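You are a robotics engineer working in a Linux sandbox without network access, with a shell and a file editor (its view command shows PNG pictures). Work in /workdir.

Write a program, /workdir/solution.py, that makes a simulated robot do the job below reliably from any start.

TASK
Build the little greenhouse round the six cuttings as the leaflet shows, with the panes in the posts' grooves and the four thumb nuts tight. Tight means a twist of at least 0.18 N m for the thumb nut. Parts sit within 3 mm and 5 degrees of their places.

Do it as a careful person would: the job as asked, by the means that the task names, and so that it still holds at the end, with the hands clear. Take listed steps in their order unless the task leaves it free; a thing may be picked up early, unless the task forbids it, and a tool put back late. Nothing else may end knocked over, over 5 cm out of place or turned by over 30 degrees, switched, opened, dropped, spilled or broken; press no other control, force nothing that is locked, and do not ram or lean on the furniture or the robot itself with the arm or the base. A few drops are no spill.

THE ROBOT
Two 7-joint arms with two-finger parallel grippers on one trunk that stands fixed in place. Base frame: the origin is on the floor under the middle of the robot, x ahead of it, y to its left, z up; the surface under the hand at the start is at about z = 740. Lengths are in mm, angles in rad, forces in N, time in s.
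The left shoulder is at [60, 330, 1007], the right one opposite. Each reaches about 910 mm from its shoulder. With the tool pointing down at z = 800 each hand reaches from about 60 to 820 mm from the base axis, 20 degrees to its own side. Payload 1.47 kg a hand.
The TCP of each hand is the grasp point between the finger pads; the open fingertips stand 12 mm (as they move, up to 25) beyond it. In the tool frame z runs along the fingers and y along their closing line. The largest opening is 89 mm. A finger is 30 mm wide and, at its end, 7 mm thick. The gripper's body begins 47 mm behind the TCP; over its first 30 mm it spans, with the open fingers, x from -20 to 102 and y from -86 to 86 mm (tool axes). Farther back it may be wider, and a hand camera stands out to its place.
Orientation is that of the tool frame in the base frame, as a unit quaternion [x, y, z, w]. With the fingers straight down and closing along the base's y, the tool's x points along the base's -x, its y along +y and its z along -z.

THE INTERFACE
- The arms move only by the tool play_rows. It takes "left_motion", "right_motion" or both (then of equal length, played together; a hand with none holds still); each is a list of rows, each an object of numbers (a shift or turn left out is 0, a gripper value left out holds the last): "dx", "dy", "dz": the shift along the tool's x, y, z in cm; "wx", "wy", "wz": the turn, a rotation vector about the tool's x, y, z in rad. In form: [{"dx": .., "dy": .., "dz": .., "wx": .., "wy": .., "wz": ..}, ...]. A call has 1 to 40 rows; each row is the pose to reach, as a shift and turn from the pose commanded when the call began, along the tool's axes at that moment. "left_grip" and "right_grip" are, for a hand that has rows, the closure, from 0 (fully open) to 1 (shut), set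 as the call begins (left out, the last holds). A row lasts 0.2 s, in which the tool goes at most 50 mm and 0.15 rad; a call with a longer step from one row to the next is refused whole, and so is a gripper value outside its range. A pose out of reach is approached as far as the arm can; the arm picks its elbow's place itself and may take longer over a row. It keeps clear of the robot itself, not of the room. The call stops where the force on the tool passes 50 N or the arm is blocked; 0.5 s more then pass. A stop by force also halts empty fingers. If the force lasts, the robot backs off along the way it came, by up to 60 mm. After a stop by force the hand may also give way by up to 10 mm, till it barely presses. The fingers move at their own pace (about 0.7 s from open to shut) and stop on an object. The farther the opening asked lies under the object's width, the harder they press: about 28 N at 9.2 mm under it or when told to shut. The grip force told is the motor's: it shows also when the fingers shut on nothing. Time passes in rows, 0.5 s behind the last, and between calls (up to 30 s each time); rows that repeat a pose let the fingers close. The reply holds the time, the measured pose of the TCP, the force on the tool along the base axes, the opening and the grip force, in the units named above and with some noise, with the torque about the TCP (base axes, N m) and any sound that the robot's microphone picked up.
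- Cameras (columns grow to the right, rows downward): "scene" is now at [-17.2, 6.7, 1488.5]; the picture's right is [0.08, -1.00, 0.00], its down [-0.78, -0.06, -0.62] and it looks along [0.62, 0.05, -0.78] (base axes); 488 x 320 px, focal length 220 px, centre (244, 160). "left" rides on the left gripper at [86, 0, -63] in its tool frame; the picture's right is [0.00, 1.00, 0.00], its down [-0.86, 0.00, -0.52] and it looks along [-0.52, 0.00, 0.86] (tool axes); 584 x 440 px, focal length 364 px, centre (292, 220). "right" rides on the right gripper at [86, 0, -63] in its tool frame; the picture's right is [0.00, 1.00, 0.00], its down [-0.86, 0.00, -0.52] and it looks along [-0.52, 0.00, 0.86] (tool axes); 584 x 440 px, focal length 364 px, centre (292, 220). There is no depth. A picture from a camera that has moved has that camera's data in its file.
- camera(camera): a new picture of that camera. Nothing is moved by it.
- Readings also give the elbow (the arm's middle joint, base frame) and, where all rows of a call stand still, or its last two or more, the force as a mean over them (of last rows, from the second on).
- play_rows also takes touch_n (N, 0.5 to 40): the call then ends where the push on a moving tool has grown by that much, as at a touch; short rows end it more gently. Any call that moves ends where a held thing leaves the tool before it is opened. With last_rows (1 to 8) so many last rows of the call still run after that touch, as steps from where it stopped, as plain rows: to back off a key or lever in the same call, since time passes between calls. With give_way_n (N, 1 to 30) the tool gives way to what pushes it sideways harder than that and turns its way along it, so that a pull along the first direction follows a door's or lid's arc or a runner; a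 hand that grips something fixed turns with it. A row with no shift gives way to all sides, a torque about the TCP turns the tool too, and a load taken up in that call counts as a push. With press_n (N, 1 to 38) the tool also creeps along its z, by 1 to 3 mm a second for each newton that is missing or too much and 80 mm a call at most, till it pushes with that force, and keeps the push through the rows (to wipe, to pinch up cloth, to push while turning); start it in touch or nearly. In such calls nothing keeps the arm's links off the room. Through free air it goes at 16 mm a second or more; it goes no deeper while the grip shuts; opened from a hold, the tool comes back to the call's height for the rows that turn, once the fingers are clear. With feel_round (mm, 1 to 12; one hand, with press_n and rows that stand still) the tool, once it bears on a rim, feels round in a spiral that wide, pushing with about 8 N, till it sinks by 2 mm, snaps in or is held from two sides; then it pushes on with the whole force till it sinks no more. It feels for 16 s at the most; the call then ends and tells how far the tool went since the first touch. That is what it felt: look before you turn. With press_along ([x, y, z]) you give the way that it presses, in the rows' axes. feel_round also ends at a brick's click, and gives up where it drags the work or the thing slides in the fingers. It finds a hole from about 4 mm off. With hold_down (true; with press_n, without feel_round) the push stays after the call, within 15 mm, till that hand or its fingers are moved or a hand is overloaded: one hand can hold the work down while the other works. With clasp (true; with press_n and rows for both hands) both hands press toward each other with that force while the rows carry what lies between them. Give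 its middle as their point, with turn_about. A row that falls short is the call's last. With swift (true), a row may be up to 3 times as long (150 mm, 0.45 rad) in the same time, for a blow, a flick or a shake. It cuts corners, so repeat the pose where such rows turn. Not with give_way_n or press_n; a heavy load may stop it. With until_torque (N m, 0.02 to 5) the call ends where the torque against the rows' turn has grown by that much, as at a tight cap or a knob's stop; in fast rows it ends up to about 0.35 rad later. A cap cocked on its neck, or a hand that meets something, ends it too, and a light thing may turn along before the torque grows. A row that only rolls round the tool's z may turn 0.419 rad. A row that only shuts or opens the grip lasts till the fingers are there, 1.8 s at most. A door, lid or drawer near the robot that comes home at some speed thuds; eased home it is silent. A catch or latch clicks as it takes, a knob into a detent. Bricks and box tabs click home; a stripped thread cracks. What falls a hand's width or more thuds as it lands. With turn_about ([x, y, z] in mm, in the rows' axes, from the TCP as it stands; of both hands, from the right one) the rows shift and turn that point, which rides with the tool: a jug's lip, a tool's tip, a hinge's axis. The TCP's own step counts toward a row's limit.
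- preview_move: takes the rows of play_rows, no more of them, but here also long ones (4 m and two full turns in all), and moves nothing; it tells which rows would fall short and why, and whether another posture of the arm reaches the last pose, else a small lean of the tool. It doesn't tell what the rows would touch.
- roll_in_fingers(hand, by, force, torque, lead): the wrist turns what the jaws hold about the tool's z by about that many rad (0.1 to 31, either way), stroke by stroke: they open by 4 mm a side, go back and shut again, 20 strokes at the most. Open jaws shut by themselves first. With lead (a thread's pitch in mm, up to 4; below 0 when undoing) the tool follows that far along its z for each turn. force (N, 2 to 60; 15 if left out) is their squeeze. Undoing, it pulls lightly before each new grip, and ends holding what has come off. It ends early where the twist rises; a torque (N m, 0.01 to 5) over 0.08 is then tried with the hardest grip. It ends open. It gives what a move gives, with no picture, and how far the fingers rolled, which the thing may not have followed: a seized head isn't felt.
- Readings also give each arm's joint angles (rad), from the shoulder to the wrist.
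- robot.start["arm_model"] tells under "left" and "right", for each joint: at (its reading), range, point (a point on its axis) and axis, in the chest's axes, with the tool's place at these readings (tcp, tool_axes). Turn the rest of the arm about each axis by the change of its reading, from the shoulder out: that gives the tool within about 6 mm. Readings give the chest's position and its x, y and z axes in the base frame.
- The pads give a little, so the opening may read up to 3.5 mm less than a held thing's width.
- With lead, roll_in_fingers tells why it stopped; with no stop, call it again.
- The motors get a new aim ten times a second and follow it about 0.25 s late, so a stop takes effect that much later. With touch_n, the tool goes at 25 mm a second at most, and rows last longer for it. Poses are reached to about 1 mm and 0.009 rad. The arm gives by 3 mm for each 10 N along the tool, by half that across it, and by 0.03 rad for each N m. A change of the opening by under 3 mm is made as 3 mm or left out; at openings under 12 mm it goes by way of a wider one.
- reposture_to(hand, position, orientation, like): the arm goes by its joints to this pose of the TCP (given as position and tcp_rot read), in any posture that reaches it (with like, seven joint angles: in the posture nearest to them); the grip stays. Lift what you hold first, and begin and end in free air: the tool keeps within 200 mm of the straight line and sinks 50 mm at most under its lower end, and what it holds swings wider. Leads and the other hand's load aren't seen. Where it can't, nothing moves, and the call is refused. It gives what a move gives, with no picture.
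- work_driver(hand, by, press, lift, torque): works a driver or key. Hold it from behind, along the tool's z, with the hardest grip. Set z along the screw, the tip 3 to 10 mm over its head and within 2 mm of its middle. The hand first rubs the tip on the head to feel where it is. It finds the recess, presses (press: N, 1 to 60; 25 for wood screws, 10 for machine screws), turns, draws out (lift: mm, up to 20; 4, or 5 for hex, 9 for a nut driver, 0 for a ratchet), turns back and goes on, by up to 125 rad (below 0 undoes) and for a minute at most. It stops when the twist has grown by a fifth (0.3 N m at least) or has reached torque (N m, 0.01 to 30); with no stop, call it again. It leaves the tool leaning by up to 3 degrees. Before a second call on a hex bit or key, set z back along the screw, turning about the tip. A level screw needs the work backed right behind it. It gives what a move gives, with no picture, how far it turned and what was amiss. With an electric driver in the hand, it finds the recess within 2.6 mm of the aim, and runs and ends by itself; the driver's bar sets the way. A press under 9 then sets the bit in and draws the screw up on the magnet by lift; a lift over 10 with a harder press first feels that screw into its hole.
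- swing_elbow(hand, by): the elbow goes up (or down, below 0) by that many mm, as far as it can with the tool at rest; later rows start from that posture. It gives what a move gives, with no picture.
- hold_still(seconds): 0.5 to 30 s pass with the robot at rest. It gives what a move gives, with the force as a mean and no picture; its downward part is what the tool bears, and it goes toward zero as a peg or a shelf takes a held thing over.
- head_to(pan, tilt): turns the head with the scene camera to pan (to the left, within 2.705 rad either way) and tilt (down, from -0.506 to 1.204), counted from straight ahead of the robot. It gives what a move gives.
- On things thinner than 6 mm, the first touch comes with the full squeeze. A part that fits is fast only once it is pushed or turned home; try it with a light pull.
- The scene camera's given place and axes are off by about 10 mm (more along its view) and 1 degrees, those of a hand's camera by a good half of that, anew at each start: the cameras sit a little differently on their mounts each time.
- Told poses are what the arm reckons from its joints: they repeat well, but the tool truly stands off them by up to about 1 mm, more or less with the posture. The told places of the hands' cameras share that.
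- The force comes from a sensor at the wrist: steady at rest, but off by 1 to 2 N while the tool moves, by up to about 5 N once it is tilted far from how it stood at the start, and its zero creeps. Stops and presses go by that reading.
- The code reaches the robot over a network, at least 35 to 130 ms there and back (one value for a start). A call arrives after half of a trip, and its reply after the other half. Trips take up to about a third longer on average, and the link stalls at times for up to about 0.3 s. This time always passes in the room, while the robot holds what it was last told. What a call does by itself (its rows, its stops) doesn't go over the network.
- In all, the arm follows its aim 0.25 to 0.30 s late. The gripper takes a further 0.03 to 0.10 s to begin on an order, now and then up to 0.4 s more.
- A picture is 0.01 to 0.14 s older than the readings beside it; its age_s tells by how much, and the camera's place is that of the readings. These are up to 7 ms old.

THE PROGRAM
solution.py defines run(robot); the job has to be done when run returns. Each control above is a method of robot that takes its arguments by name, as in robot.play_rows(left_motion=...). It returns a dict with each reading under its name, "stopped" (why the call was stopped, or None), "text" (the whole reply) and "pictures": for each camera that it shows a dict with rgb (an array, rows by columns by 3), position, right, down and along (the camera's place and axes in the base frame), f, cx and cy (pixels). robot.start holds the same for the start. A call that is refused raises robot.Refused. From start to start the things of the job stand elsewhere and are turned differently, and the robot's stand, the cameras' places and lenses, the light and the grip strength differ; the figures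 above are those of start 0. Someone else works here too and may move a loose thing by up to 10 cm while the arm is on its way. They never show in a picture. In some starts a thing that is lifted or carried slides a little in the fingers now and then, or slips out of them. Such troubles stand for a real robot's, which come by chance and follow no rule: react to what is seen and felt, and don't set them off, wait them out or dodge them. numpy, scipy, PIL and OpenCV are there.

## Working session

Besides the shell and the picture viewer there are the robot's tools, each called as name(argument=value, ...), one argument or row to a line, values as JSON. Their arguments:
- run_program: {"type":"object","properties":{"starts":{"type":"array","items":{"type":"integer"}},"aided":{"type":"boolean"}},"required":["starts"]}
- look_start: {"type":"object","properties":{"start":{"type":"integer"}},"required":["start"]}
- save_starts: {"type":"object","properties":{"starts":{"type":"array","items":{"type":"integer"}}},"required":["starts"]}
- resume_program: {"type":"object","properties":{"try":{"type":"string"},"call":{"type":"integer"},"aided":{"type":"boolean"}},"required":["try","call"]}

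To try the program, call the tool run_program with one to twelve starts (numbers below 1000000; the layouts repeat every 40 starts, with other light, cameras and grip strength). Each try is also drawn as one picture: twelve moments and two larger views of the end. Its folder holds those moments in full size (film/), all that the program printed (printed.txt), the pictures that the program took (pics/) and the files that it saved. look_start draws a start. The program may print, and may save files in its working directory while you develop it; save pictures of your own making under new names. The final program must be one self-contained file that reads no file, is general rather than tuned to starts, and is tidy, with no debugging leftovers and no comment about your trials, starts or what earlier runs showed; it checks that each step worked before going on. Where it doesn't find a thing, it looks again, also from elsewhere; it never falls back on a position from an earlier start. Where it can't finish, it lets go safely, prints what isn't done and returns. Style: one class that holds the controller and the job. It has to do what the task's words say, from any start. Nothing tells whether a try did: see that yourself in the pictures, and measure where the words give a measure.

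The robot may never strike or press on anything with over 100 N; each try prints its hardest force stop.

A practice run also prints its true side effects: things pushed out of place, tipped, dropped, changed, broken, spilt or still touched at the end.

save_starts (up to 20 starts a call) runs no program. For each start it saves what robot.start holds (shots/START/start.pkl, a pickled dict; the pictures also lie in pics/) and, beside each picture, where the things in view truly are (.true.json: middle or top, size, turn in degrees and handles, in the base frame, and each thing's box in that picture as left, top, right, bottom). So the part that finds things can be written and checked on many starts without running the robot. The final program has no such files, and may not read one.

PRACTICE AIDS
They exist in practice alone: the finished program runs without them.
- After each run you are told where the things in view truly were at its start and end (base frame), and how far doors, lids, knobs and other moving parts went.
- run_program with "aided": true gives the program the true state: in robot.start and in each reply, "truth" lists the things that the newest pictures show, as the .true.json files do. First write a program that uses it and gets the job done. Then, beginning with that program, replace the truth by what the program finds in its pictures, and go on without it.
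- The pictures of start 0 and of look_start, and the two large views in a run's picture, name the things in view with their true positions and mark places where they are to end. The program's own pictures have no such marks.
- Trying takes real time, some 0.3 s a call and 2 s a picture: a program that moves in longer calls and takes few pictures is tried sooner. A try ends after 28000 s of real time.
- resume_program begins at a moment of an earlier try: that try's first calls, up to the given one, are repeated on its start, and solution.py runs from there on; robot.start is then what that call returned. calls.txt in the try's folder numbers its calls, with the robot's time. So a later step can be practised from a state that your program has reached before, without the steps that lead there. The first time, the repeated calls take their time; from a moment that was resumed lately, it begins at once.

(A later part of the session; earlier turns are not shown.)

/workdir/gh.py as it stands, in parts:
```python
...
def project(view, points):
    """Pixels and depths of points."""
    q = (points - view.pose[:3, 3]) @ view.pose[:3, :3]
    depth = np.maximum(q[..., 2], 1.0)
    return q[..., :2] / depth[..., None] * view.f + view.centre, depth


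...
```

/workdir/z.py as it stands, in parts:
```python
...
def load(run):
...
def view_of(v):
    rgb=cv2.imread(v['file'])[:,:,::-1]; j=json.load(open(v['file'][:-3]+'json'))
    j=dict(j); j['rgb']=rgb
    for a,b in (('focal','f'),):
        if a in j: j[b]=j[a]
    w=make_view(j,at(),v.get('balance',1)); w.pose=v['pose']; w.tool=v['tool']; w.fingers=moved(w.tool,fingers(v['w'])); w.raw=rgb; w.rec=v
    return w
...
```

run_program(
  starts=[360,364,371,373,377,378,381,391,392,393,398,399],
  aided=true,
)

```text
start 360: the program ran to its end; ended at 2029 s after 736 calls; force stops 0; side effects: none; picture: runs/053_start360/film.png
truly, at the start (base frame, mm): cocoon cutting middle [448.0, -222.0, 791.0], turned -71.0 degrees; cocoon cutting middle [605.0, -443.0, 773.0], turned -92.0 degrees; cocoon cutting middle [647.0, -115.0, 791.0], turned -80.0 degrees; cocoon cutting middle [451.0, -321.0, 791.0], turned -171.0 degrees; cocoon cutting middle [535.0, -281.0, 791.0], turned 105.0 degrees; cocoon cutting middle [782.0, -262.0, 791.0], turned -102.0 degrees; corner post middle [480.0, 470.0, 799.0], turned 0.0 degrees; corner post middle [480.0, 408.0, 799.0], turned -180.0 degrees; corner post middle [480.0, 346.0, 799.0], turned -90.0 degrees; corner post middle [480.0, 284.0, 799.0], turned 90.0 degrees; long pane middle [735.0, -235.0, 796.0], turned -90.0 degrees; long pane middle [690.0, -235.0, 796.0], turned -90.0 degrees; short pane middle [645.0, -235.0, 796.0], turned -90.0 degrees; short pane middle [600.0, -235.0, 796.0], turned -90.0 degrees; greenhouse roof middle [645.0, 451.0, 765.0], turned -118.0 degrees; thumb nut middle [402.0, 78.0, 751.0], turned 154.0 degrees
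truly, at the end (base frame, mm): cocoon cutting middle [568.0, 66.0, 805.0], turned -90.0 degrees; cocoon cutting middle [632.0, 65.0, 805.0], turned -90.0 degrees; cocoon cutting middle [631.0, 123.0, 805.0], turned 0.0 degrees; cocoon cutting middle [570.0, 124.0, 805.0], turned 0.0 degrees; cocoon cutting middle [632.0, 8.0, 805.0], turned 90.0 degrees; cocoon cutting middle [569.0, 8.0, 805.0], turned 0.0 degrees; corner post middle [676.0, -38.0, 816.0], turned 90.0 degrees; corner post middle [676.0, 169.0, 816.0], turned -180.0 degrees; corner post middle [525.0, 169.0, 816.0], turned -90.0 degrees; corner post middle [525.0, -38.0, 816.0], turned 0.0 degrees; long pane middle [676.0, 67.0, 818.0], turned -90.0 degrees; long pane middle [526.0, 67.0, 818.0], turned -90.0 degrees; short pane middle [601.0, 169.0, 818.0], turned 0.0 degrees; short pane middle [600.0, -38.0, 818.0], turned 180.0 degrees; greenhouse roof middle [601.0, 66.0, 882.0], turned -90.0 degrees; thumb nut middle [525.0, -37.0, 882.0], turned 16.0 degrees
Setback: a cutting is not where it was
Setback: a short pane slipped out
Setback: a thumb nut slipped out
Setback: no hand can take the next part
Setback: no hand can take the next part
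FAILED RuntimeError('too many: no hand can take the next part')
calls 736

start 364: the program ran to its end; ended at 2135 s after 799 calls; force stops 0; side effects: none; picture: runs/053_start364/film.png
truly, at the start (base frame, mm): cocoon cutting middle [679.0, -542.0, 772.0], turned -86.0 degrees; cocoon cutting middle [539.0, -186.0, 791.0], turned -117.0 degrees; cocoon cutting middle [570.0, -452.0, 791.0], turned -180.0 degrees; cocoon cutting middle [648.0, -218.0, 791.0], turned -56.0 degrees; cocoon cutting middle [568.0, -348.0, 791.0], turned -79.0 degrees; cocoon cutting middle [555.0, -266.0, 791.0], turned -19.0 degrees; corner post middle [580.0, 370.0, 799.0], turned 0.0 degrees; corner post middle [580.0, 308.0, 799.0], turned -180.0 degrees; corner post middle [580.0, 246.0, 799.0], turned -90.0 degrees; corner post middle [580.0, 184.0, 799.0], turned 90.0 degrees; long pane middle [835.0, -335.0, 796.0], turned -90.0 degrees; long pane middle [790.0, -335.0, 796.0], turned -90.0 degrees; short pane middle [745.0, -335.0, 796.0], turned -90.0 degrees; short pane middle [700.0, -335.0, 796.0], turned -90.0 degrees; greenhouse roof middle [758.0, 361.0, 765.0], turned -16.0 degrees; thumb nut middle [545.0, -28.0, 755.0], turned 104.0 degrees
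truly, at the end (base frame, mm): cocoon cutting middle [685.0, -91.0, 805.0], turned 180.0 degrees; cocoon cutting middle [686.0, -33.0, 805.0], turned -90.0 degrees; cocoon cutting middle [747.0, -35.0, 805.0], turned 180.0 degrees; cocoon cutting middle [748.0, 24.0, 805.0], turned 90.0 degrees; cocoon cutting middle [748.0, -91.0, 805.0], turned 0.0 degrees; cocoon cutting middle [684.0, 25.0, 805.0], turned 89.0 degrees; corner post middle [791.0, 69.0, 816.0], turned 180.0 degrees; corner post middle [641.0, 69.0, 816.0], turned -90.0 degrees; corner post middle [641.0, -137.0, 816.0], turned -2.0 degrees; long pane middle [791.0, -34.0, 818.0], turned 90.0 degrees; long pane middle [641.0, -34.0, 818.0], turned -90.0 degrees; greenhouse roof middle [715.0, -34.0, 882.0], turned -90.0 degrees; thumb nut middle [640.0, 69.0, 882.0], turned -178.0 degrees; thumb nut middle [790.0, 69.0, 882.0], turned -42.0 degrees
Setback: a thumb nut slipped out
Setback: a thumb nut slipped out
ok
calls 799

start 371: the program ran to its end; ended at 1857 s after 714 calls; force stops 0; side effects: none; picture: runs/053_start371/film.png
truly, at the start (base frame, mm): cocoon cutting middle [475.0, 132.0, 791.0], turned -165.0 degrees; cocoon cutting middle [450.0, -213.0, 791.0], turned 174.0 degrees; cocoon cutting middle [455.0, -325.0, 791.0], turned 90.0 degrees; cocoon cutting middle [426.0, -84.0, 791.0], turned -178.0 degrees; cocoon cutting middle [557.0, -196.0, 791.0], turned 172.0 degrees; cocoon cutting middle [579.0, -341.0, 791.0], turned 2.0 degrees; corner post middle [480.0, 470.0, 799.0], turned 0.0 degrees; corner post middle [480.0, 408.0, 799.0], turned -180.0 degrees; corner post middle [480.0, 346.0, 799.0], turned -90.0 degrees; corner post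 middle [480.0, 284.0, 799.0], turned 90.0 degrees; long pane middle [735.0, -235.0, 796.0], turned -90.0 degrees; long pane middle [690.0, -235.0, 796.0], turned -90.0 degrees; short pane middle [645.0, -235.0, 796.0], turned -90.0 degrees; short pane middle [600.0, -235.0, 796.0], turned -90.0 degrees; greenhouse roof middle [645.0, 365.0, 765.0], turned -90.0 degrees; thumb nut middle [459.0, 217.0, 755.0], turned -172.0 degrees
truly, at the end (base frame, mm): cocoon cutting middle [583.0, 121.0, 805.0], turned -90.0 degrees; cocoon cutting middle [583.0, 5.0, 805.0], turned 90.0 degrees; cocoon cutting middle [584.0, 64.0, 805.0], turned 179.0 degrees; cocoon cutting middle [647.0, 62.0, 805.0], turned -90.0 degrees; cocoon cutting middle [647.0, 5.0, 805.0], turned -90.0 degrees; cocoon cutting middle [646.0, 121.0, 805.0], turned 90.0 degrees; corner post middle [540.0, -40.0, 816.0], turned 0.0 degrees; corner post middle [539.0, 167.0, 816.0], turned -90.0 degrees; long pane middle [690.0, 63.0, 818.0], turned -90.0 degrees; long pane middle [540.0, 64.0, 818.0], turned -90.0 degrees; short pane middle [614.0, 166.0, 818.0], turned 0.0 degrees; short pane middle [616.0, -40.0, 818.0], turned -180.0 degrees; greenhouse roof middle [614.0, 64.0, 882.0], turned -90.0 degrees; thumb nut middle [539.0, -40.0, 882.0], turned 101.0 degrees; thumb nut middle [689.0, -40.0, 882.0], turned -39.0 degrees; thumb nut middle [690.0, 166.0, 882.0], turned 92.0 degrees
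ok
calls 714

start 373: the program ran to its end; ended at 2209 s after 987 calls; force stops 0; side effects: none; picture: runs/053_start373/film.png
truly, at the start (base frame, mm): cocoon cutting middle [467.0, -261.0, 791.0], turned -77.0 degrees; cocoon cutting middle [508.0, -137.0, 791.0], turned 12.0 degrees; cocoon cutting middle [509.0, -492.0, 772.0], turned -163.0 degrees; cocoon cutting middle [653.0, -407.0, 791.0], turned 158.0 degrees; cocoon cutting middle [569.0, -271.0, 791.0], turned -169.0 degrees; cocoon cutting middle [561.0, -369.0, 791.0], turned 123.0 degrees; corner post middle [530.0, 420.0, 799.0], turned 0.0 degrees; corner post middle [530.0, 358.0, 799.0], turned -180.0 degrees; corner post middle [530.0, 296.0, 799.0], turned -90.0 degrees; corner post middle [530.0, 234.0, 799.0], turned 90.0 degrees; long pane middle [785.0, -285.0, 796.0], turned -90.0 degrees; long pane middle [740.0, -285.0, 796.0], turned -90.0 degrees; short pane middle [695.0, -285.0, 796.0], turned -90.0 degrees; short pane middle [650.0, -285.0, 796.0], turned -90.0 degrees; greenhouse roof middle [743.0, 379.0, 765.0], turned -95.0 degrees; thumb nut middle [463.0, -4.0, 755.0], turned 46.0 degrees
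truly, at the end (base frame, mm): cocoon cutting middle [591.0, 15.0, 805.0], turned 0.0 degrees; cocoon cutting middle [653.0, 72.0, 805.0], turned 90.0 degrees; cocoon cutting middle [652.0, -44.0, 805.0], turned 0.0 degrees; cocoon cutting middle [591.0, -44.0, 805.0], turned -90.0 degrees; cocoon cutting middle [589.0, 72.0, 805.0], turned 180.0 degrees; corner post middle [546.0, -89.0, 816.0], turned -2.0 degrees; corner post middle [697.0, 116.0, 816.0], turned 180.0 degrees; corner post middle [547.0, 117.0, 816.0], turned -90.0 degrees; long pane middle [698.0, 13.0, 818.0], turned -90.0 degrees; long pane middle [547.0, 15.0, 818.0], turned -90.0 degrees; short pane middle [623.0, 116.0, 818.0], turned 0.0 degrees; greenhouse roof middle [622.0, 14.0, 882.0], turned -90.0 degrees; thumb nut middle [547.0, 117.0, 882.0], turned -57.0 degrees; thumb nut middle [515.0, 102.0, 761.0], turned -84.0 degrees; tube end middle [495.0, -569.0, 755.0], turned 48.0 degrees; tube end middle [539.0, -569.0, 755.0], turned 37.0 degrees
Setback: the right hand did not arrive (no clear way)
Setback: a thumb nut slipped out
Setback: a thumb nut was not found
Setback: a thumb nut was not found
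FAILED RuntimeError('too many: a thumb nut was not found')
calls 987

start 377: the program did not end by itself; ended at 88 s after 50 calls; force stops 0; side effects: none; picture: runs/053_start377/film.png
truly, at the start (base frame, mm): cocoon cutting middle [502.0, -66.0, 791.0], turned -27.0 degrees; cocoon cutting middle [772.0, -51.0, 791.0], turned 99.0 degrees; cocoon cutting middle [492.0, -304.0, 791.0], turned -153.0 degrees; cocoon cutting middle [683.0, -297.0, 791.0], turned -2.0 degrees; cocoon cutting middle [613.0, -73.0, 791.0], turned -153.0 degrees; cocoon cutting middle [867.0, -163.0, 791.0], turned 121.0 degrees; corner post middle [530.0, 520.0, 799.0], turned 0.0 degrees; corner post middle [530.0, 458.0, 799.0], turned -180.0 degrees; corner post middle [530.0, 396.0, 799.0], turned -90.0 degrees; corner post middle [530.0, 334.0, 799.0], turned 90.0 degrees; long pane middle [785.0, -185.0, 796.0], turned -90.0 degrees; long pane middle [740.0, -185.0, 796.0], turned -90.0 degrees; short pane middle [695.0, -185.0, 796.0], turned -90.0 degrees; short pane middle [650.0, -185.0, 796.0], turned -90.0 degrees; greenhouse roof middle [708.0, 510.0, 765.0], turned -16.0 degrees; thumb nut middle [681.0, 312.0, 755.0], turned -34.0 degrees
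truly, at the end (base frame, mm): cocoon cutting middle [502.0, -66.0, 791.0], turned -27.0 degrees; cocoon cutting middle [772.0, -51.0, 791.0], turned 99.0 degrees; cocoon cutting middle [492.0, -304.0, 791.0], turned -153.0 degrees; cocoon cutting middle [683.0, -297.0, 791.0], turned -2.0 degrees; cocoon cutting middle [613.0, -73.0, 791.0], turned -153.0 degrees; cocoon cutting middle [867.0, -163.0, 791.0], turned 121.0 degrees; corner post middle [530.0, 520.0, 799.0], turned 0.0 degrees; corner post middle [530.0, 458.0, 799.0], turned -180.0 degrees; corner post middle [530.0, 396.0, 799.0], turned -90.0 degrees; corner post middle [530.0, 334.0, 799.0], turned 90.0 degrees; long pane middle [785.0, -185.0, 796.0], turned -90.0 degrees; long pane middle [740.0, -185.0, 796.0], turned -90.0 degrees; short pane middle [695.0, -185.0, 796.0], turned -90.0 degrees; short pane middle [650.0, -185.0, 796.0], turned -90.0 degrees; greenhouse roof middle [708.0, 510.0, 765.0], turned -16.0 degrees; thumb nut middle [681.0, 312.0, 755.0], turned -34.0 degrees

start 378: the program ran to its end; ended at 2175 s after 888 calls; force stops 0; side effects: none; picture: runs/053_start378/film.png
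truly, at the start (base frame, mm): cocoon cutting middle [595.0, -128.0, 791.0], turned -114.0 degrees; cocoon cutting middle [557.0, 28.0, 791.0], turned -146.0 degrees; cocoon cutting middle [535.0, -371.0, 791.0], turned -71.0 degrees; cocoon cutting middle [640.0, -431.0, 763.0], turned -85.0 degrees; cocoon cutting middle [732.0, -347.0, 791.0], turned -60.0 degrees; cocoon cutting middle [892.0, -316.0, 791.0], turned 145.0 degrees; corner post middle [580.0, 470.0, 799.0], turned 0.0 degrees; corner post middle [580.0, 408.0, 799.0], turned -180.0 degrees; corner post middle [580.0, 346.0, 799.0], turned -90.0 degrees; corner post middle [580.0, 284.0, 799.0], turned 90.0 degrees; long pane middle [835.0, -235.0, 796.0], turned -90.0 degrees; long pane middle [790.0, -235.0, 796.0], turned -90.0 degrees; short pane middle [745.0, -235.0, 796.0], turned -90.0 degrees; short pane middle [700.0, -235.0, 796.0], turned -90.0 degrees; greenhouse roof middle [766.0, 437.0, 765.0], turned -58.0 degrees; thumb nut middle [680.0, 218.0, 755.0], turned 174.0 degrees
truly, at the end (base frame, mm): cocoon cutting middle [746.0, 64.0, 805.0], turned 180.0 degrees; cocoon cutting middle [684.0, 62.0, 805.0], turned -90.0 degrees; cocoon cutting middle [683.0, 121.0, 805.0], turned 0.0 degrees; cocoon cutting middle [746.0, 4.0, 805.0], turned 90.0 degrees; cocoon cutting middle [683.0, 4.0, 805.0], turned 90.0 degrees; cocoon cutting middle [746.0, 120.0, 805.0], turned 179.0 degrees; corner post middle [639.0, -39.0, 816.0], turned -1.0 degrees; corner post middle [640.0, 166.0, 816.0], turned -90.0 degrees; long pane middle [790.0, 63.0, 818.0], turned -90.0 degrees; long pane middle [640.0, 63.0, 818.0], turned 90.0 degrees; short pane middle [714.0, 165.0, 818.0], turned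 179.0 degrees; short pane middle [715.0, -41.0, 818.0], turned 179.0 degrees; greenhouse roof middle [716.0, 63.0, 882.0], turned -90.0 degrees; thumb nut middle [640.0, 166.0, 882.0], turned -170.0 degrees; thumb nut middle [790.0, 165.0, 882.0], turned 117.0 degrees; thumb nut middle [639.0, -40.0, 882.0], turned 121.0 degrees
Setback: a short pane slipped out
Setback: a long pane slipped out
ok
calls 888

start 381: the program ran to its end; ended at 3338 s after 1407 calls; force stops 0; side effects: none; picture: runs/053_start381/film.png
truly, at the start (base frame, mm): cocoon cutting middle [479.0, -164.0, 791.0], turned 158.0 degrees; cocoon cutting middle [598.0, -460.0, 782.0], turned -7.0 degrees; cocoon cutting middle [683.0, -403.0, 791.0], turned -113.0 degrees; cocoon cutting middle [507.0, -252.0, 791.0], turned -86.0 degrees; cocoon cutting middle [583.0, -290.0, 791.0], turned -90.0 degrees; cocoon cutting middle [514.0, -325.0, 791.0], turned 93.0 degrees; corner post middle [530.0, 420.0, 799.0], turned 0.0 degrees; corner post middle [530.0, 358.0, 799.0], turned -180.0 degrees; corner post middle [530.0, 296.0, 799.0], turned -90.0 degrees; corner post middle [530.0, 234.0, 799.0], turned 90.0 degrees; long pane middle [785.0, -285.0, 796.0], turned -90.0 degrees; long pane middle [740.0, -285.0, 796.0], turned -90.0 degrees; short pane middle [695.0, -285.0, 796.0], turned -90.0 degrees; short pane middle [650.0, -285.0, 796.0], turned -90.0 degrees; greenhouse roof middle [695.0, 315.0, 765.0], turned -90.0 degrees; thumb nut middle [509.0, 184.0, 755.0], turned -15.0 degrees
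truly, at the end (base frame, mm): cocoon cutting middle [697.0, 14.0, 805.0], turned 179.0 degrees; cocoon cutting middle [698.0, 73.0, 805.0], turned 89.0 degrees; cocoon cutting middle [635.0, 16.0, 805.0], turned -91.0 degrees; cocoon cutting middle [635.0, -42.0, 805.0], turned 179.0 degrees; cocoon cutting middle [696.0, -43.0, 805.0], turned -2.0 degrees; cocoon cutting middle [634.0, 74.0, 805.0], turned 179.0 degrees; corner post middle [590.0, -87.0, 816.0], turned -1.0 degrees; corner post middle [592.0, 118.0, 816.0], turned -91.0 degrees; long pane middle [741.0, 15.0, 818.0], turned -91.0 degrees; long pane middle [591.0, 16.0, 818.0], turned -90.0 degrees; short pane middle [666.0, 117.0, 818.0], turned 179.0 degrees; short pane middle [664.0, -88.0, 818.0], turned 179.0 degrees; greenhouse roof middle [666.0, 15.0, 882.0], turned -91.0 degrees; thumb nut middle [589.0, -87.0, 882.0], turned -85.0 degrees; thumb nut middle [739.0, -89.0, 882.0], turned 30.0 degrees; thumb nut middle [742.0, 117.0, 882.0], turned 124.0 degrees
Setback: a cutting slipped out
Setback: a cutting is not where it was
Setback: a short pane slipped out
Setback: a short pane is not where it was
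Setback: a short pane slipped out
Setback: a long pane slipped out
Setback: a long pane does not go into its grooves
Setback: a thumb nut slipped out
ok
calls 1407

start 391: the program ran to its end; ended at 1802 s after 616 calls; force stops 0; side effects: none; picture: runs/053_start391/film.png
truly, at the start (base frame, mm): cocoon cutting middle [413.0, -290.0, 791.0], turned -136.0 degrees; cocoon cutting middle [469.0, -369.0, 791.0], turned 75.0 degrees; cocoon cutting middle [382.0, -411.0, 791.0], turned -18.0 degrees; cocoon cutting middle [420.0, 8.0, 791.0], turned 67.0 degrees; cocoon cutting middle [767.0, -333.0, 791.0], turned 89.0 degrees; cocoon cutting middle [560.0, -407.0, 791.0], turned -170.0 degrees; corner post middle [430.0, 420.0, 799.0], turned 0.0 degrees; corner post middle [430.0, 358.0, 799.0], turned -180.0 degrees; corner post middle [430.0, 296.0, 799.0], turned -90.0 degrees; corner post middle [430.0, 234.0, 799.0], turned 90.0 degrees; long pane middle [685.0, -285.0, 796.0], turned -90.0 degrees; long pane middle [640.0, -285.0, 796.0], turned -90.0 degrees; short pane middle [595.0, -285.0, 796.0], turned -90.0 degrees; short pane middle [550.0, -285.0, 796.0], turned -90.0 degrees; greenhouse roof middle [604.0, 396.0, 765.0], turned 135.0 degrees; thumb nut middle [522.0, 200.0, 755.0], turned -5.0 degrees
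truly, at the end (base frame, mm): cocoon cutting middle [533.0, -44.0, 805.0], turned -180.0 degrees; cocoon cutting middle [596.0, 15.0, 805.0], turned 90.0 degrees; cocoon cutting middle [596.0, -44.0, 805.0], turned 90.0 degrees; cocoon cutting middle [534.0, 14.0, 805.0], turned 91.0 degrees; cocoon cutting middle [532.0, 73.0, 805.0], turned -180.0 degrees; cocoon cutting middle [596.0, 73.0, 805.0], turned 0.0 degrees; corner post middle [491.0, -89.0, 816.0], turned 0.0 degrees; corner post middle [489.0, 117.0, 816.0], turned -90.0 degrees; long pane middle [641.0, 15.0, 818.0], turned 90.0 degrees; long pane middle [490.0, 15.0, 818.0], turned -90.0 degrees; short pane middle [565.0, 117.0, 818.0], turned -180.0 degrees; greenhouse roof middle [565.0, 14.0, 882.0], turned 90.0 degrees; thumb nut middle [639.0, 118.0, 882.0], turned -117.0 degrees; thumb nut middle [490.0, -89.0, 882.0], turned -136.0 degrees; thumb nut middle [489.0, 117.0, 882.0], turned 73.0 degrees; thumb nut middle [640.0, -88.0, 882.0], turned 178.0 degrees
Setback: a cutting is not where it was
Setback: a thumb nut slipped out
ok
calls 616

start 392: the program ran to its end; ended at 1592 s after 608 calls; force stops 0; side effects: none; picture: runs/053_start392/film.png
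truly, at the start (base frame, mm): cocoon cutting middle [412.0, -206.0, 791.0], turned -74.0 degrees; cocoon cutting middle [385.0, -291.0, 791.0], turned -36.0 degrees; cocoon cutting middle [378.0, -466.0, 791.0], turned 148.0 degrees; cocoon cutting middle [584.0, -219.0, 791.0], turned 37.0 degrees; cocoon cutting middle [481.0, -282.0, 791.0], turned -124.0 degrees; cocoon cutting middle [457.0, -450.0, 791.0], turned -44.0 degrees; corner post middle [430.0, 370.0, 799.0], turned 0.0 degrees; corner post middle [430.0, 308.0, 799.0], turned -180.0 degrees; corner post middle [430.0, 246.0, 799.0], turned -90.0 degrees; corner post middle [430.0, 184.0, 799.0], turned 90.0 degrees; long pane middle [685.0, -335.0, 796.0], turned -90.0 degrees; long pane middle [640.0, -335.0, 796.0], turned -90.0 degrees; short pane middle [595.0, -335.0, 796.0], turned -90.0 degrees; short pane middle [550.0, -335.0, 796.0], turned -90.0 degrees; greenhouse roof middle [597.0, 301.0, 765.0], turned 9.0 degrees; thumb nut middle [651.0, 153.0, 755.0], turned -74.0 degrees
truly, at the end (base frame, mm): cocoon cutting middle [534.0, -36.0, 805.0], turned 0.0 degrees; cocoon cutting middle [532.0, -93.0, 805.0], turned -90.0 degrees; cocoon cutting middle [596.0, -93.0, 805.0], turned -90.0 degrees; cocoon cutting middle [596.0, 24.0, 805.0], turned 90.0 degrees; cocoon cutting middle [532.0, 23.0, 805.0], turned 0.0 degrees; cocoon cutting middle [597.0, -35.0, 805.0], turned 0.0 degrees; corner post middle [490.0, 69.0, 816.0], turned -90.0 degrees; corner post middle [489.0, -138.0, 816.0], turned 0.0 degrees; long pane middle [640.0, -36.0, 818.0], turned 90.0 degrees; long pane middle [489.0, -34.0, 818.0], turned 90.0 degrees; greenhouse roof middle [565.0, -35.0, 882.0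], turned 90.0 degrees; thumb nut middle [489.0, -137.0, 882.0], turned -86.0 degrees; thumb nut middle [640.0, 68.0, 882.0], turned -4.0 degrees; thumb nut middle [490.0, 69.0, 882.0], turned -4.0 degrees; thumb nut middle [639.0, -138.0, 882.0], turned 132.0 degrees; tube end middle [395.0, -619.0, 755.0], turned 48.0 degrees
Setback: a cutting is not where it was
ok
calls 608

start 393: the program ran to its end; ended at 1778 s after 633 calls; force stops 0; side effects: none; picture: runs/053_start393/film.png
truly, at the start (base frame, mm): cocoon cutting middle [462.0, -230.0, 791.0], turned 38.0 degrees; cocoon cutting middle [429.0, -465.0, 785.0], turned 30.0 degrees; cocoon cutting middle [391.0, -274.0, 791.0], turned -98.0 degrees; cocoon cutting middle [592.0, -166.0, 791.0], turned 68.0 degrees; cocoon cutting middle [494.0, -463.0, 785.0], turned -124.0 degrees; cocoon cutting middle [516.0, -154.0, 791.0], turned 166.0 degrees; corner post middle [430.0, 420.0, 799.0], turned 0.0 degrees; corner post middle [430.0, 358.0, 799.0], turned -180.0 degrees; corner post middle [430.0, 296.0, 799.0], turned -90.0 degrees; corner post middle [430.0, 234.0, 799.0], turned 90.0 degrees; long pane middle [685.0, -285.0, 796.0], turned -90.0 degrees; long pane middle [640.0, -285.0, 796.0], turned -90.0 degrees; short pane middle [595.0, -285.0, 796.0], turned -90.0 degrees; short pane middle [550.0, -285.0, 796.0], turned -90.0 degrees; greenhouse roof middle [638.0, 400.0, 765.0], turned 53.0 degrees; thumb nut middle [388.0, 304.0, 755.0], turned 157.0 degrees
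truly, at the end (base frame, mm): cocoon cutting middle [596.0, 15.0, 805.0], turned 0.0 degrees; cocoon cutting middle [595.0, -44.0, 805.0], turned -90.0 degrees; cocoon cutting middle [533.0, 15.0, 805.0], turned 1.0 degrees; cocoon cutting middle [532.0, -42.0, 805.0], turned 180.0 degrees; cocoon cutting middle [596.0, 73.0, 805.0], turned -90.0 degrees; cocoon cutting middle [533.0, 73.0, 805.0], turned -90.0 degrees; corner post middle [489.0, -88.0, 816.0], turned 0.0 degrees; corner post middle [640.0, 119.0, 816.0], turned 180.0 degrees; corner post middle [490.0, 119.0, 816.0], turned -90.0 degrees; long pane middle [640.0, 15.0, 818.0], turned 90.0 degrees; long pane middle [490.0, 14.0, 818.0], turned -90.0 degrees; short pane middle [566.0, 118.0, 818.0], turned 180.0 degrees; greenhouse roof middle [564.0, 15.0, 882.0], turned 90.0 degrees; thumb nut middle [489.0, 119.0, 882.0], turned 110.0 degrees; thumb nut middle [639.0, -87.0, 882.0], turned -48.0 degrees; thumb nut middle [639.0, 119.0, 882.0], turned 61.0 degrees
Setback: a cutting slipped out
ok
calls 633

start 398: the program ran to its end; ended at 1640 s after 586 calls; force stops 0; side effects: none; picture: runs/053_start398/film.png
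truly, at the start (base frame, mm): cocoon cutting middle [393.0, -245.0, 791.0], turned -70.0 degrees; cocoon cutting middle [372.0, -355.0, 791.0], turned 27.0 degrees; cocoon cutting middle [405.0, -425.0, 791.0], turned 90.0 degrees; cocoon cutting middle [481.0, -221.0, 791.0], turned 67.0 degrees; cocoon cutting middle [468.0, -320.0, 791.0], turned 69.0 degrees; cocoon cutting middle [532.0, -474.0, 791.0], turned 42.0 degrees; corner post middle [430.0, 370.0, 799.0], turned 0.0 degrees; corner post middle [430.0, 308.0, 799.0], turned -180.0 degrees; corner post middle [430.0, 246.0, 799.0], turned -90.0 degrees; corner post middle [430.0, 184.0, 799.0], turned 90.0 degrees; long pane middle [685.0, -335.0, 796.0], turned -90.0 degrees; long pane middle [640.0, -335.0, 796.0], turned -90.0 degrees; short pane middle [595.0, -335.0, 796.0], turned -90.0 degrees; short pane middle [550.0, -335.0, 796.0], turned -90.0 degrees; greenhouse roof middle [649.0, 335.0, 765.0], turned 38.0 degrees; thumb nut middle [486.0, 152.0, 755.0], turned 29.0 degrees
truly, at the end (base frame, mm): cocoon cutting middle [596.0, 24.0, 805.0], turned 90.0 degrees; cocoon cutting middle [597.0, -92.0, 805.0], turned 180.0 degrees; cocoon cutting middle [535.0, -94.0, 805.0], turned 90.0 degrees; cocoon cutting middle [533.0, 23.0, 805.0], turned 180.0 degrees; cocoon cutting middle [535.0, -34.0, 805.0], turned 90.0 degrees; corner post middle [490.0, -138.0, 816.0], turned 0.0 degrees; corner post middle [491.0, 69.0, 816.0], turned -90.0 degrees; long pane middle [641.0, -35.0, 818.0], turned 90.0 degrees; long pane middle [491.0, -33.0, 818.0], turned 90.0 degrees; greenhouse roof middle [565.0, -35.0, 882.0], turned 90.0 degrees; thumb nut middle [640.0, -138.0, 882.0], turned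 -54.0 degrees; thumb nut middle [490.0, 69.0, 882.0], turned 49.0 degrees; thumb nut middle [640.0, 68.0, 882.0], turned -161.0 degrees; thumb nut middle [490.0, -137.0, 882.0], turned 87.0 degrees; tube end middle [395.0, -619.0, 755.0], turned 48.0 degrees; tube end middle [439.0, -619.0, 755.0], turned 37.0 degrees
Setback: a cutting is not where it was
ok
calls 586

start 399: the program ran to its end; ended at 2267 s after 918 calls; force stops 0; side effects: none; picture: runs/053_start399/film.png
truly, at the start (base frame, mm): cocoon cutting middle [554.0, -371.0, 791.0], turned -73.0 degrees; cocoon cutting middle [526.0, -131.0, 791.0], turned 87.0 degrees; cocoon cutting middle [527.0, -591.0, 773.0], turned -15.0 degrees; cocoon cutting middle [633.0, -305.0, 791.0], turned -180.0 degrees; cocoon cutting middle [711.0, -518.0, 791.0], turned -16.0 degrees; cocoon cutting middle [624.0, -517.0, 791.0], turned 47.0 degrees; corner post middle [580.0, 320.0, 799.0], turned 0.0 degrees; corner post middle [580.0, 258.0, 799.0], turned -180.0 degrees; corner post middle [580.0, 196.0, 799.0], turned -90.0 degrees; corner post middle [580.0, 134.0, 799.0], turned 90.0 degrees; long pane middle [835.0, -385.0, 796.0], turned -90.0 degrees; long pane middle [790.0, -385.0, 796.0], turned -90.0 degrees; short pane middle [745.0, -385.0, 796.0], turned -90.0 degrees; short pane middle [700.0, -385.0, 796.0], turned -90.0 degrees; greenhouse roof middle [745.0, 215.0, 765.0], turned -90.0 degrees; thumb nut middle [622.0, 243.0, 755.0], turned -20.0 degrees
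truly, at the end (base frame, mm): cocoon cutting middle [748.0, -87.0, 805.0], turned -90.0 degrees; cocoon cutting middle [687.0, -87.0, 805.0], turned 90.0 degrees; cocoon cutting middle [748.0, -144.0, 805.0], turned -90.0 degrees; cocoon cutting middle [684.0, -144.0, 805.0], turned -90.0 degrees; cocoon cutting middle [748.0, -29.0, 805.0], turned 90.0 degrees; cocoon cutting middle [685.0, -29.0, 805.0], turned 180.0 degrees; corner post middle [642.0, -191.0, 816.0], turned 0.0 degrees; corner post middle [792.0, 15.0, 816.0], turned 180.0 degrees; corner post middle [642.0, 16.0, 816.0], turned -90.0 degrees; long pane middle [793.0, -88.0, 818.0], turned -90.0 degrees; long pane middle [642.0, -88.0, 818.0], turned -90.0 degrees; greenhouse roof middle [716.0, -87.0, 882.0], turned -90.0 degrees; thumb nut middle [792.0, 15.0, 882.0], turned -96.0 degrees; thumb nut middle [642.0, 16.0, 882.0], turned 107.0 degrees; thumb nut middle [791.0, -191.0, 882.0], turned -161.0 degrees; thumb nut middle [641.0, -190.0, 882.0], turned -165.0 degrees
Setback: a thumb nut is not where it was
Setback: a long pane does not go into its grooves
ok
calls 918
```

```bash
cd /workdir; ls runs/053_start377; cat runs/053_start377/printed.txt | tail -5; tail -8 runs/053_start377/log.txt | cut -c1-200; tail -3 runs/053_start377/calls.txt; ls -la --time-style=full-iso runs/053_start377/log.txt runs/053_start377/film.png runs/053_start377/joints.txt; dmesg 2>/dev/null | tail -3; free -m; df -h /workdir | tail -1
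```

```text
calls.txt
film
film.png
joints.txt
log.txt
pics
printed.txt
solution.py
views.pkl
50 88s  standing post 0.71 True
50 88s  add post True [-134.8 280.86 -0.51] 0.07 err [-0.1 0.2 -0.5] yaw 1 tilt 0/0
50 88s  standing post 0.71 True
50 88s  add post True [-134.58 404.74 0.22] 0.10 err [0.1 0.1 0.2] yaw -0 tilt 0/0
50 88s  standing long pane 0.63 True
50 88s  add long pane True [120.55 -299.93 -0.37] 0.45 err [-0.1 0.4 -0.4] yaw -0 tilt 0/0
50 88s  standing long pane 0.62 True
50 88s  add long pane True [74.88 -299.56 -0.58] 0.05 err [-0.4 0.8 -0.6] yaw -0 tilt 0/0
48 86.0 s camera
49 88.0 s play_rows
50 88.2 s camera
-rw-r--r-- 1 agent agent 1627537 1970-01-01 00:00:00.000000000 +0000 runs/053_start377/film.png
-rw-r--r-- 1 agent agent    2395 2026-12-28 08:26:16.884589256 +0000 runs/053_start377/joints.txt
-rw-r--r-- 1 agent agent    1250 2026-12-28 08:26:44.646642794 +0000 runs/053_start377/log.txt
               total        used        free      shared  buff/cache   available
Mem:            3984         404        2980          13         857        3580
Swap:              0           0           0
/dev/vda        252G   16G   66G  20% /
```

```bash
cd /workdir; for s in 360 373; do echo == $s; awk '/stage 5 done/{f=1} f' runs/053_start$s/log.txt | grep -E "DROP|TRUE|SETBACK|move|add|study|standing|parked|SLIP|route|at seat|short" | cut -c1-190 | tail -22; done
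```

```text
== 360
589 1315s move thumb nut left park 0 lean 0 3.78 2.00 [-76.66 176. 1.96] 0.01 [-74.64 208.32 1.35]
604 1368s  parked 0.50
607 1371s move thumb nut left seat lean 0 2.21 0.00 [-76.76 208.03 1.49] 0.06 [-75.56 -102.59 128.35]
617 1388s  route low 38 harm 106 [16 16 16 66 66 66 66 96 146 156 176 176 166]
633 1578s move thumb nut left park 0 lean -10 5.24 2.00 [-35.02 -164.33 -0.91] 0.00 [-104.44 -211.81 -0.41]
647 1629s  parked 0.30
650 1632s move thumb nut left seat lean 0 2.89 0.00 [-105. -211.67 -0.3] 0.04 [75.46 102.66 126.59]
660 1649s  route low 26 harm 77 [16 31 61 96 146 156 176 166 156]
675 1833s move thumb nut right park 0 lean 0 8.09 2.00 [-192.37 12.82 -1.02] 49.51 [-131.95 -240.01 0.14]
685 1882s  route low 31 harm 192 [25 21 17 17 16 56 66 66 76 60 16]
690 1896s  parked 0.20
693 1899s move thumb nut left seat lean 0 3.02 0.00 [-131.74 -240.01 0.19] 0.01 [-75.22 102.84 127.14]
705 1926s  route low 27 harm 92 [16 26 76 126 156 156 176 176 156]
706 1931s SLIP thumb nut [602.77 -93.77 888.53] since 5.90 from [468.21 -173.63 749.88]
706 1931s SETBACK a thumb nut slipped out
712 1941s TRUE [([603.0, -73.0, 761.0], -127.0, 90)]
731 1988s  study thumb nut 2 [0.71 -137.07 9.74] 0.36 0.75
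731 1988s  add thumb nut True [8.22 -138.52 2.77] 88.59 err [-0.2 5.3 -8.8] yaw 0 tilt 89/90
731 1988s SETBACK no hand can take the next part
736 2028s SETBACK no hand can take the next part
    self.move_one(*[(group, self.free_seats(group[0].kind)) for group in groups])
  File "/workdir/gh.py", line 2263, in move_one
== 373
657 1300s  route low 25 harm 61 [16 16 31 46 56 56 113 156 153]
671 1476s move thumb nut right seat lean 0 2.50 0.00 [-158.25 -16.24 2.] 0.00 [-74.65 103.26 129.]
680 1488s  route low 34 harm 266 [34 76 136 156 156 166 176 176 176 176 166 153]
696 1670s move thumb nut right park 0 lean 0 8.28 2.00 [-163.16 123.75 -0.17] 47.25 [-102.56 -238.16 1.61]
706 1709s  route low 45 harm 272 [20 37 86 136 151 156 156 142 107 86 76 56 36 16 16]
707 1714s SLIP thumb nut [499.85 60.6 876.25] since 5.10 from [457.26 135.32 745.38]
707 1714s SETBACK a thumb nut slipped out
716 1731s TRUE []
775 1822s  study thumb nut 5 [-104.71 109.85 53.48] 0.11 -0.55
786 1844s  study thumb nut 5 [-102.71 141.85 105.48] 0.18 -0.01
798 1868s  study thumb nut 5 [47.29 -394.15 136.48] 0.13 -0.95
810 1894s  study thumb nut 5 [-110.71 -412.15 105.48] 0.13 -1.00
860 1974s  study thumb nut 5 [-102.71 111.85 53.48] 0.17 -0.33
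872 1997s  study thumb nut 5 [27.29 -106.15 136.48] 0.08 -0.48
885 2025s  study thumb nut 5 [-116.71 -406.15 105.48] 0.09 -0.83
885 2025s SETBACK a thumb nut was not found
937 2105s  study thumb nut 5 [-150.8 -452.31 105.27] 0.08 -0.92
953 2140s  study thumb nut 5 [297.2 -460.31 75.27] 0.13 -1.00
964 2162s  study thumb nut 5 [269.2 -442.31 136.27] 0.10 -1.00
976 2186s  study thumb nut 5 [-168.8 337.69 75.27] 0.15 -1.00
987 2209s  study thumb nut 5 [-120.8 -440.31 136.27] 0.11 -1.00
987 2209s SETBACK a thumb nut was not found
```

```bash
cd /workdir; cat m.py | head -20; ls runs/053_start360 | grep -E "o7[0-9][0-9]|study"; grep -n "camera" runs/053_start360/calls.txt | awk -F'[: ]' '$2>706{printf "%s ",$2}'; echo; ls runs/053_start360/pics | tail -30 | grep png | tr '\n' ' '; echo; grep -n "camera" runs/053_start373/calls.txt | awk -F'[: ]' '$2>706 && $2<790{printf "%s ",$2}'
```

```text
import sys,glob,cv2,numpy as np
run=glob.glob('/workdir/runs/%03d_*%s'%(int(sys.argv[1].split(':')[0]),sys.argv[1].split(':')[1] if ':' in sys.argv[1] else ''))[0]; ims=[]
for a in sys.argv[2:]:
    f=(sorted(glob.glob(run+'/o%03d_*.jpg'%int(a[1:]))) if a[0]=='o' else [])or sorted(glob.glob(run+'/pics/%03d_*.png'%int(a.lstrip('o'))))
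    if not f: f=[min(glob.glob(run+'/o*.jpg'),key=lambda p:abs(int(p.split('/')[-1][1:].split('_')[0])-int(a[1:])))] if a[0]=='o' else [min(glob.glob(run+'/pics/*.png'),key=lambda p:abs(int(p.split('/')[-1].split('_')[0])-int(a)))]
    im=cv2.imread(f[0]); im=cv2.resize(im,(584,440)); cv2.putText(im,a,(4,16),0,.55,(0,255,255),2); ims.append(im)
c=3 if len(ims)!=4 else 2
while len(ims)%c and len(ims)>c: ims.append(0*ims[0])
cv2.imwrite('/workdir/v/a.png',np.vstack([np.hstack(ims[i:i+c]) for i in range(0,len(ims),c)]))
o702_measure.jpg
study059.pkl
study072.pkl
study103.pkl
study368.pkl
study379.pkl
study390.pkl
study726.pkl
study731.pkl
710 712 716 718 720 724 726 729 731 734 736 
762_left.png 764_left.png 767_left.png 770_left.png 775_left.png 777_left.png 781_right.png 783_right.png 785_right.png 789_right.png 791_right.png 794_right.png 796_right.png 800_left.png 802_left.png 
714 716 719 721 723 725 727 730 732 734 736 738 740 742 744 746 749 751 753 755 757 759 761 763 767 769 771 773 775 778 780 782 784 786 
```

```bash
cd /workdir; python3 - <<'EOF'
from z import *
import cv2
ims=[]
for run,ns in (('53:360',(724,729,731)),('53:373',(719,723,727,767,769,775))):
    V=load(run)
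    for n in ns:
        w=view_of(V[n]); im=np.clip(w.image,0,255).astype('u1')[:,:,::-1].copy()
        p=project(w,np.array((603,-73,761.) if '360' in run else (515,102,761.)))[0]
        cv2.circle(im,tuple(int(x) for x in p),32,(0,0,255),1); cv2.putText(im,str(n),(4,16),0,.55,(0,255,255),2); ims.append(im)
cv2.imwrite('v/a.png',cv2.resize(np.vstack([np.hstack(ims[i:i+3]) for i in (0,3,6)]),None,fx=0.8,fy=0.8,interpolation=cv2.INTER_AREA))
EOF
```

```text
(no output)
```

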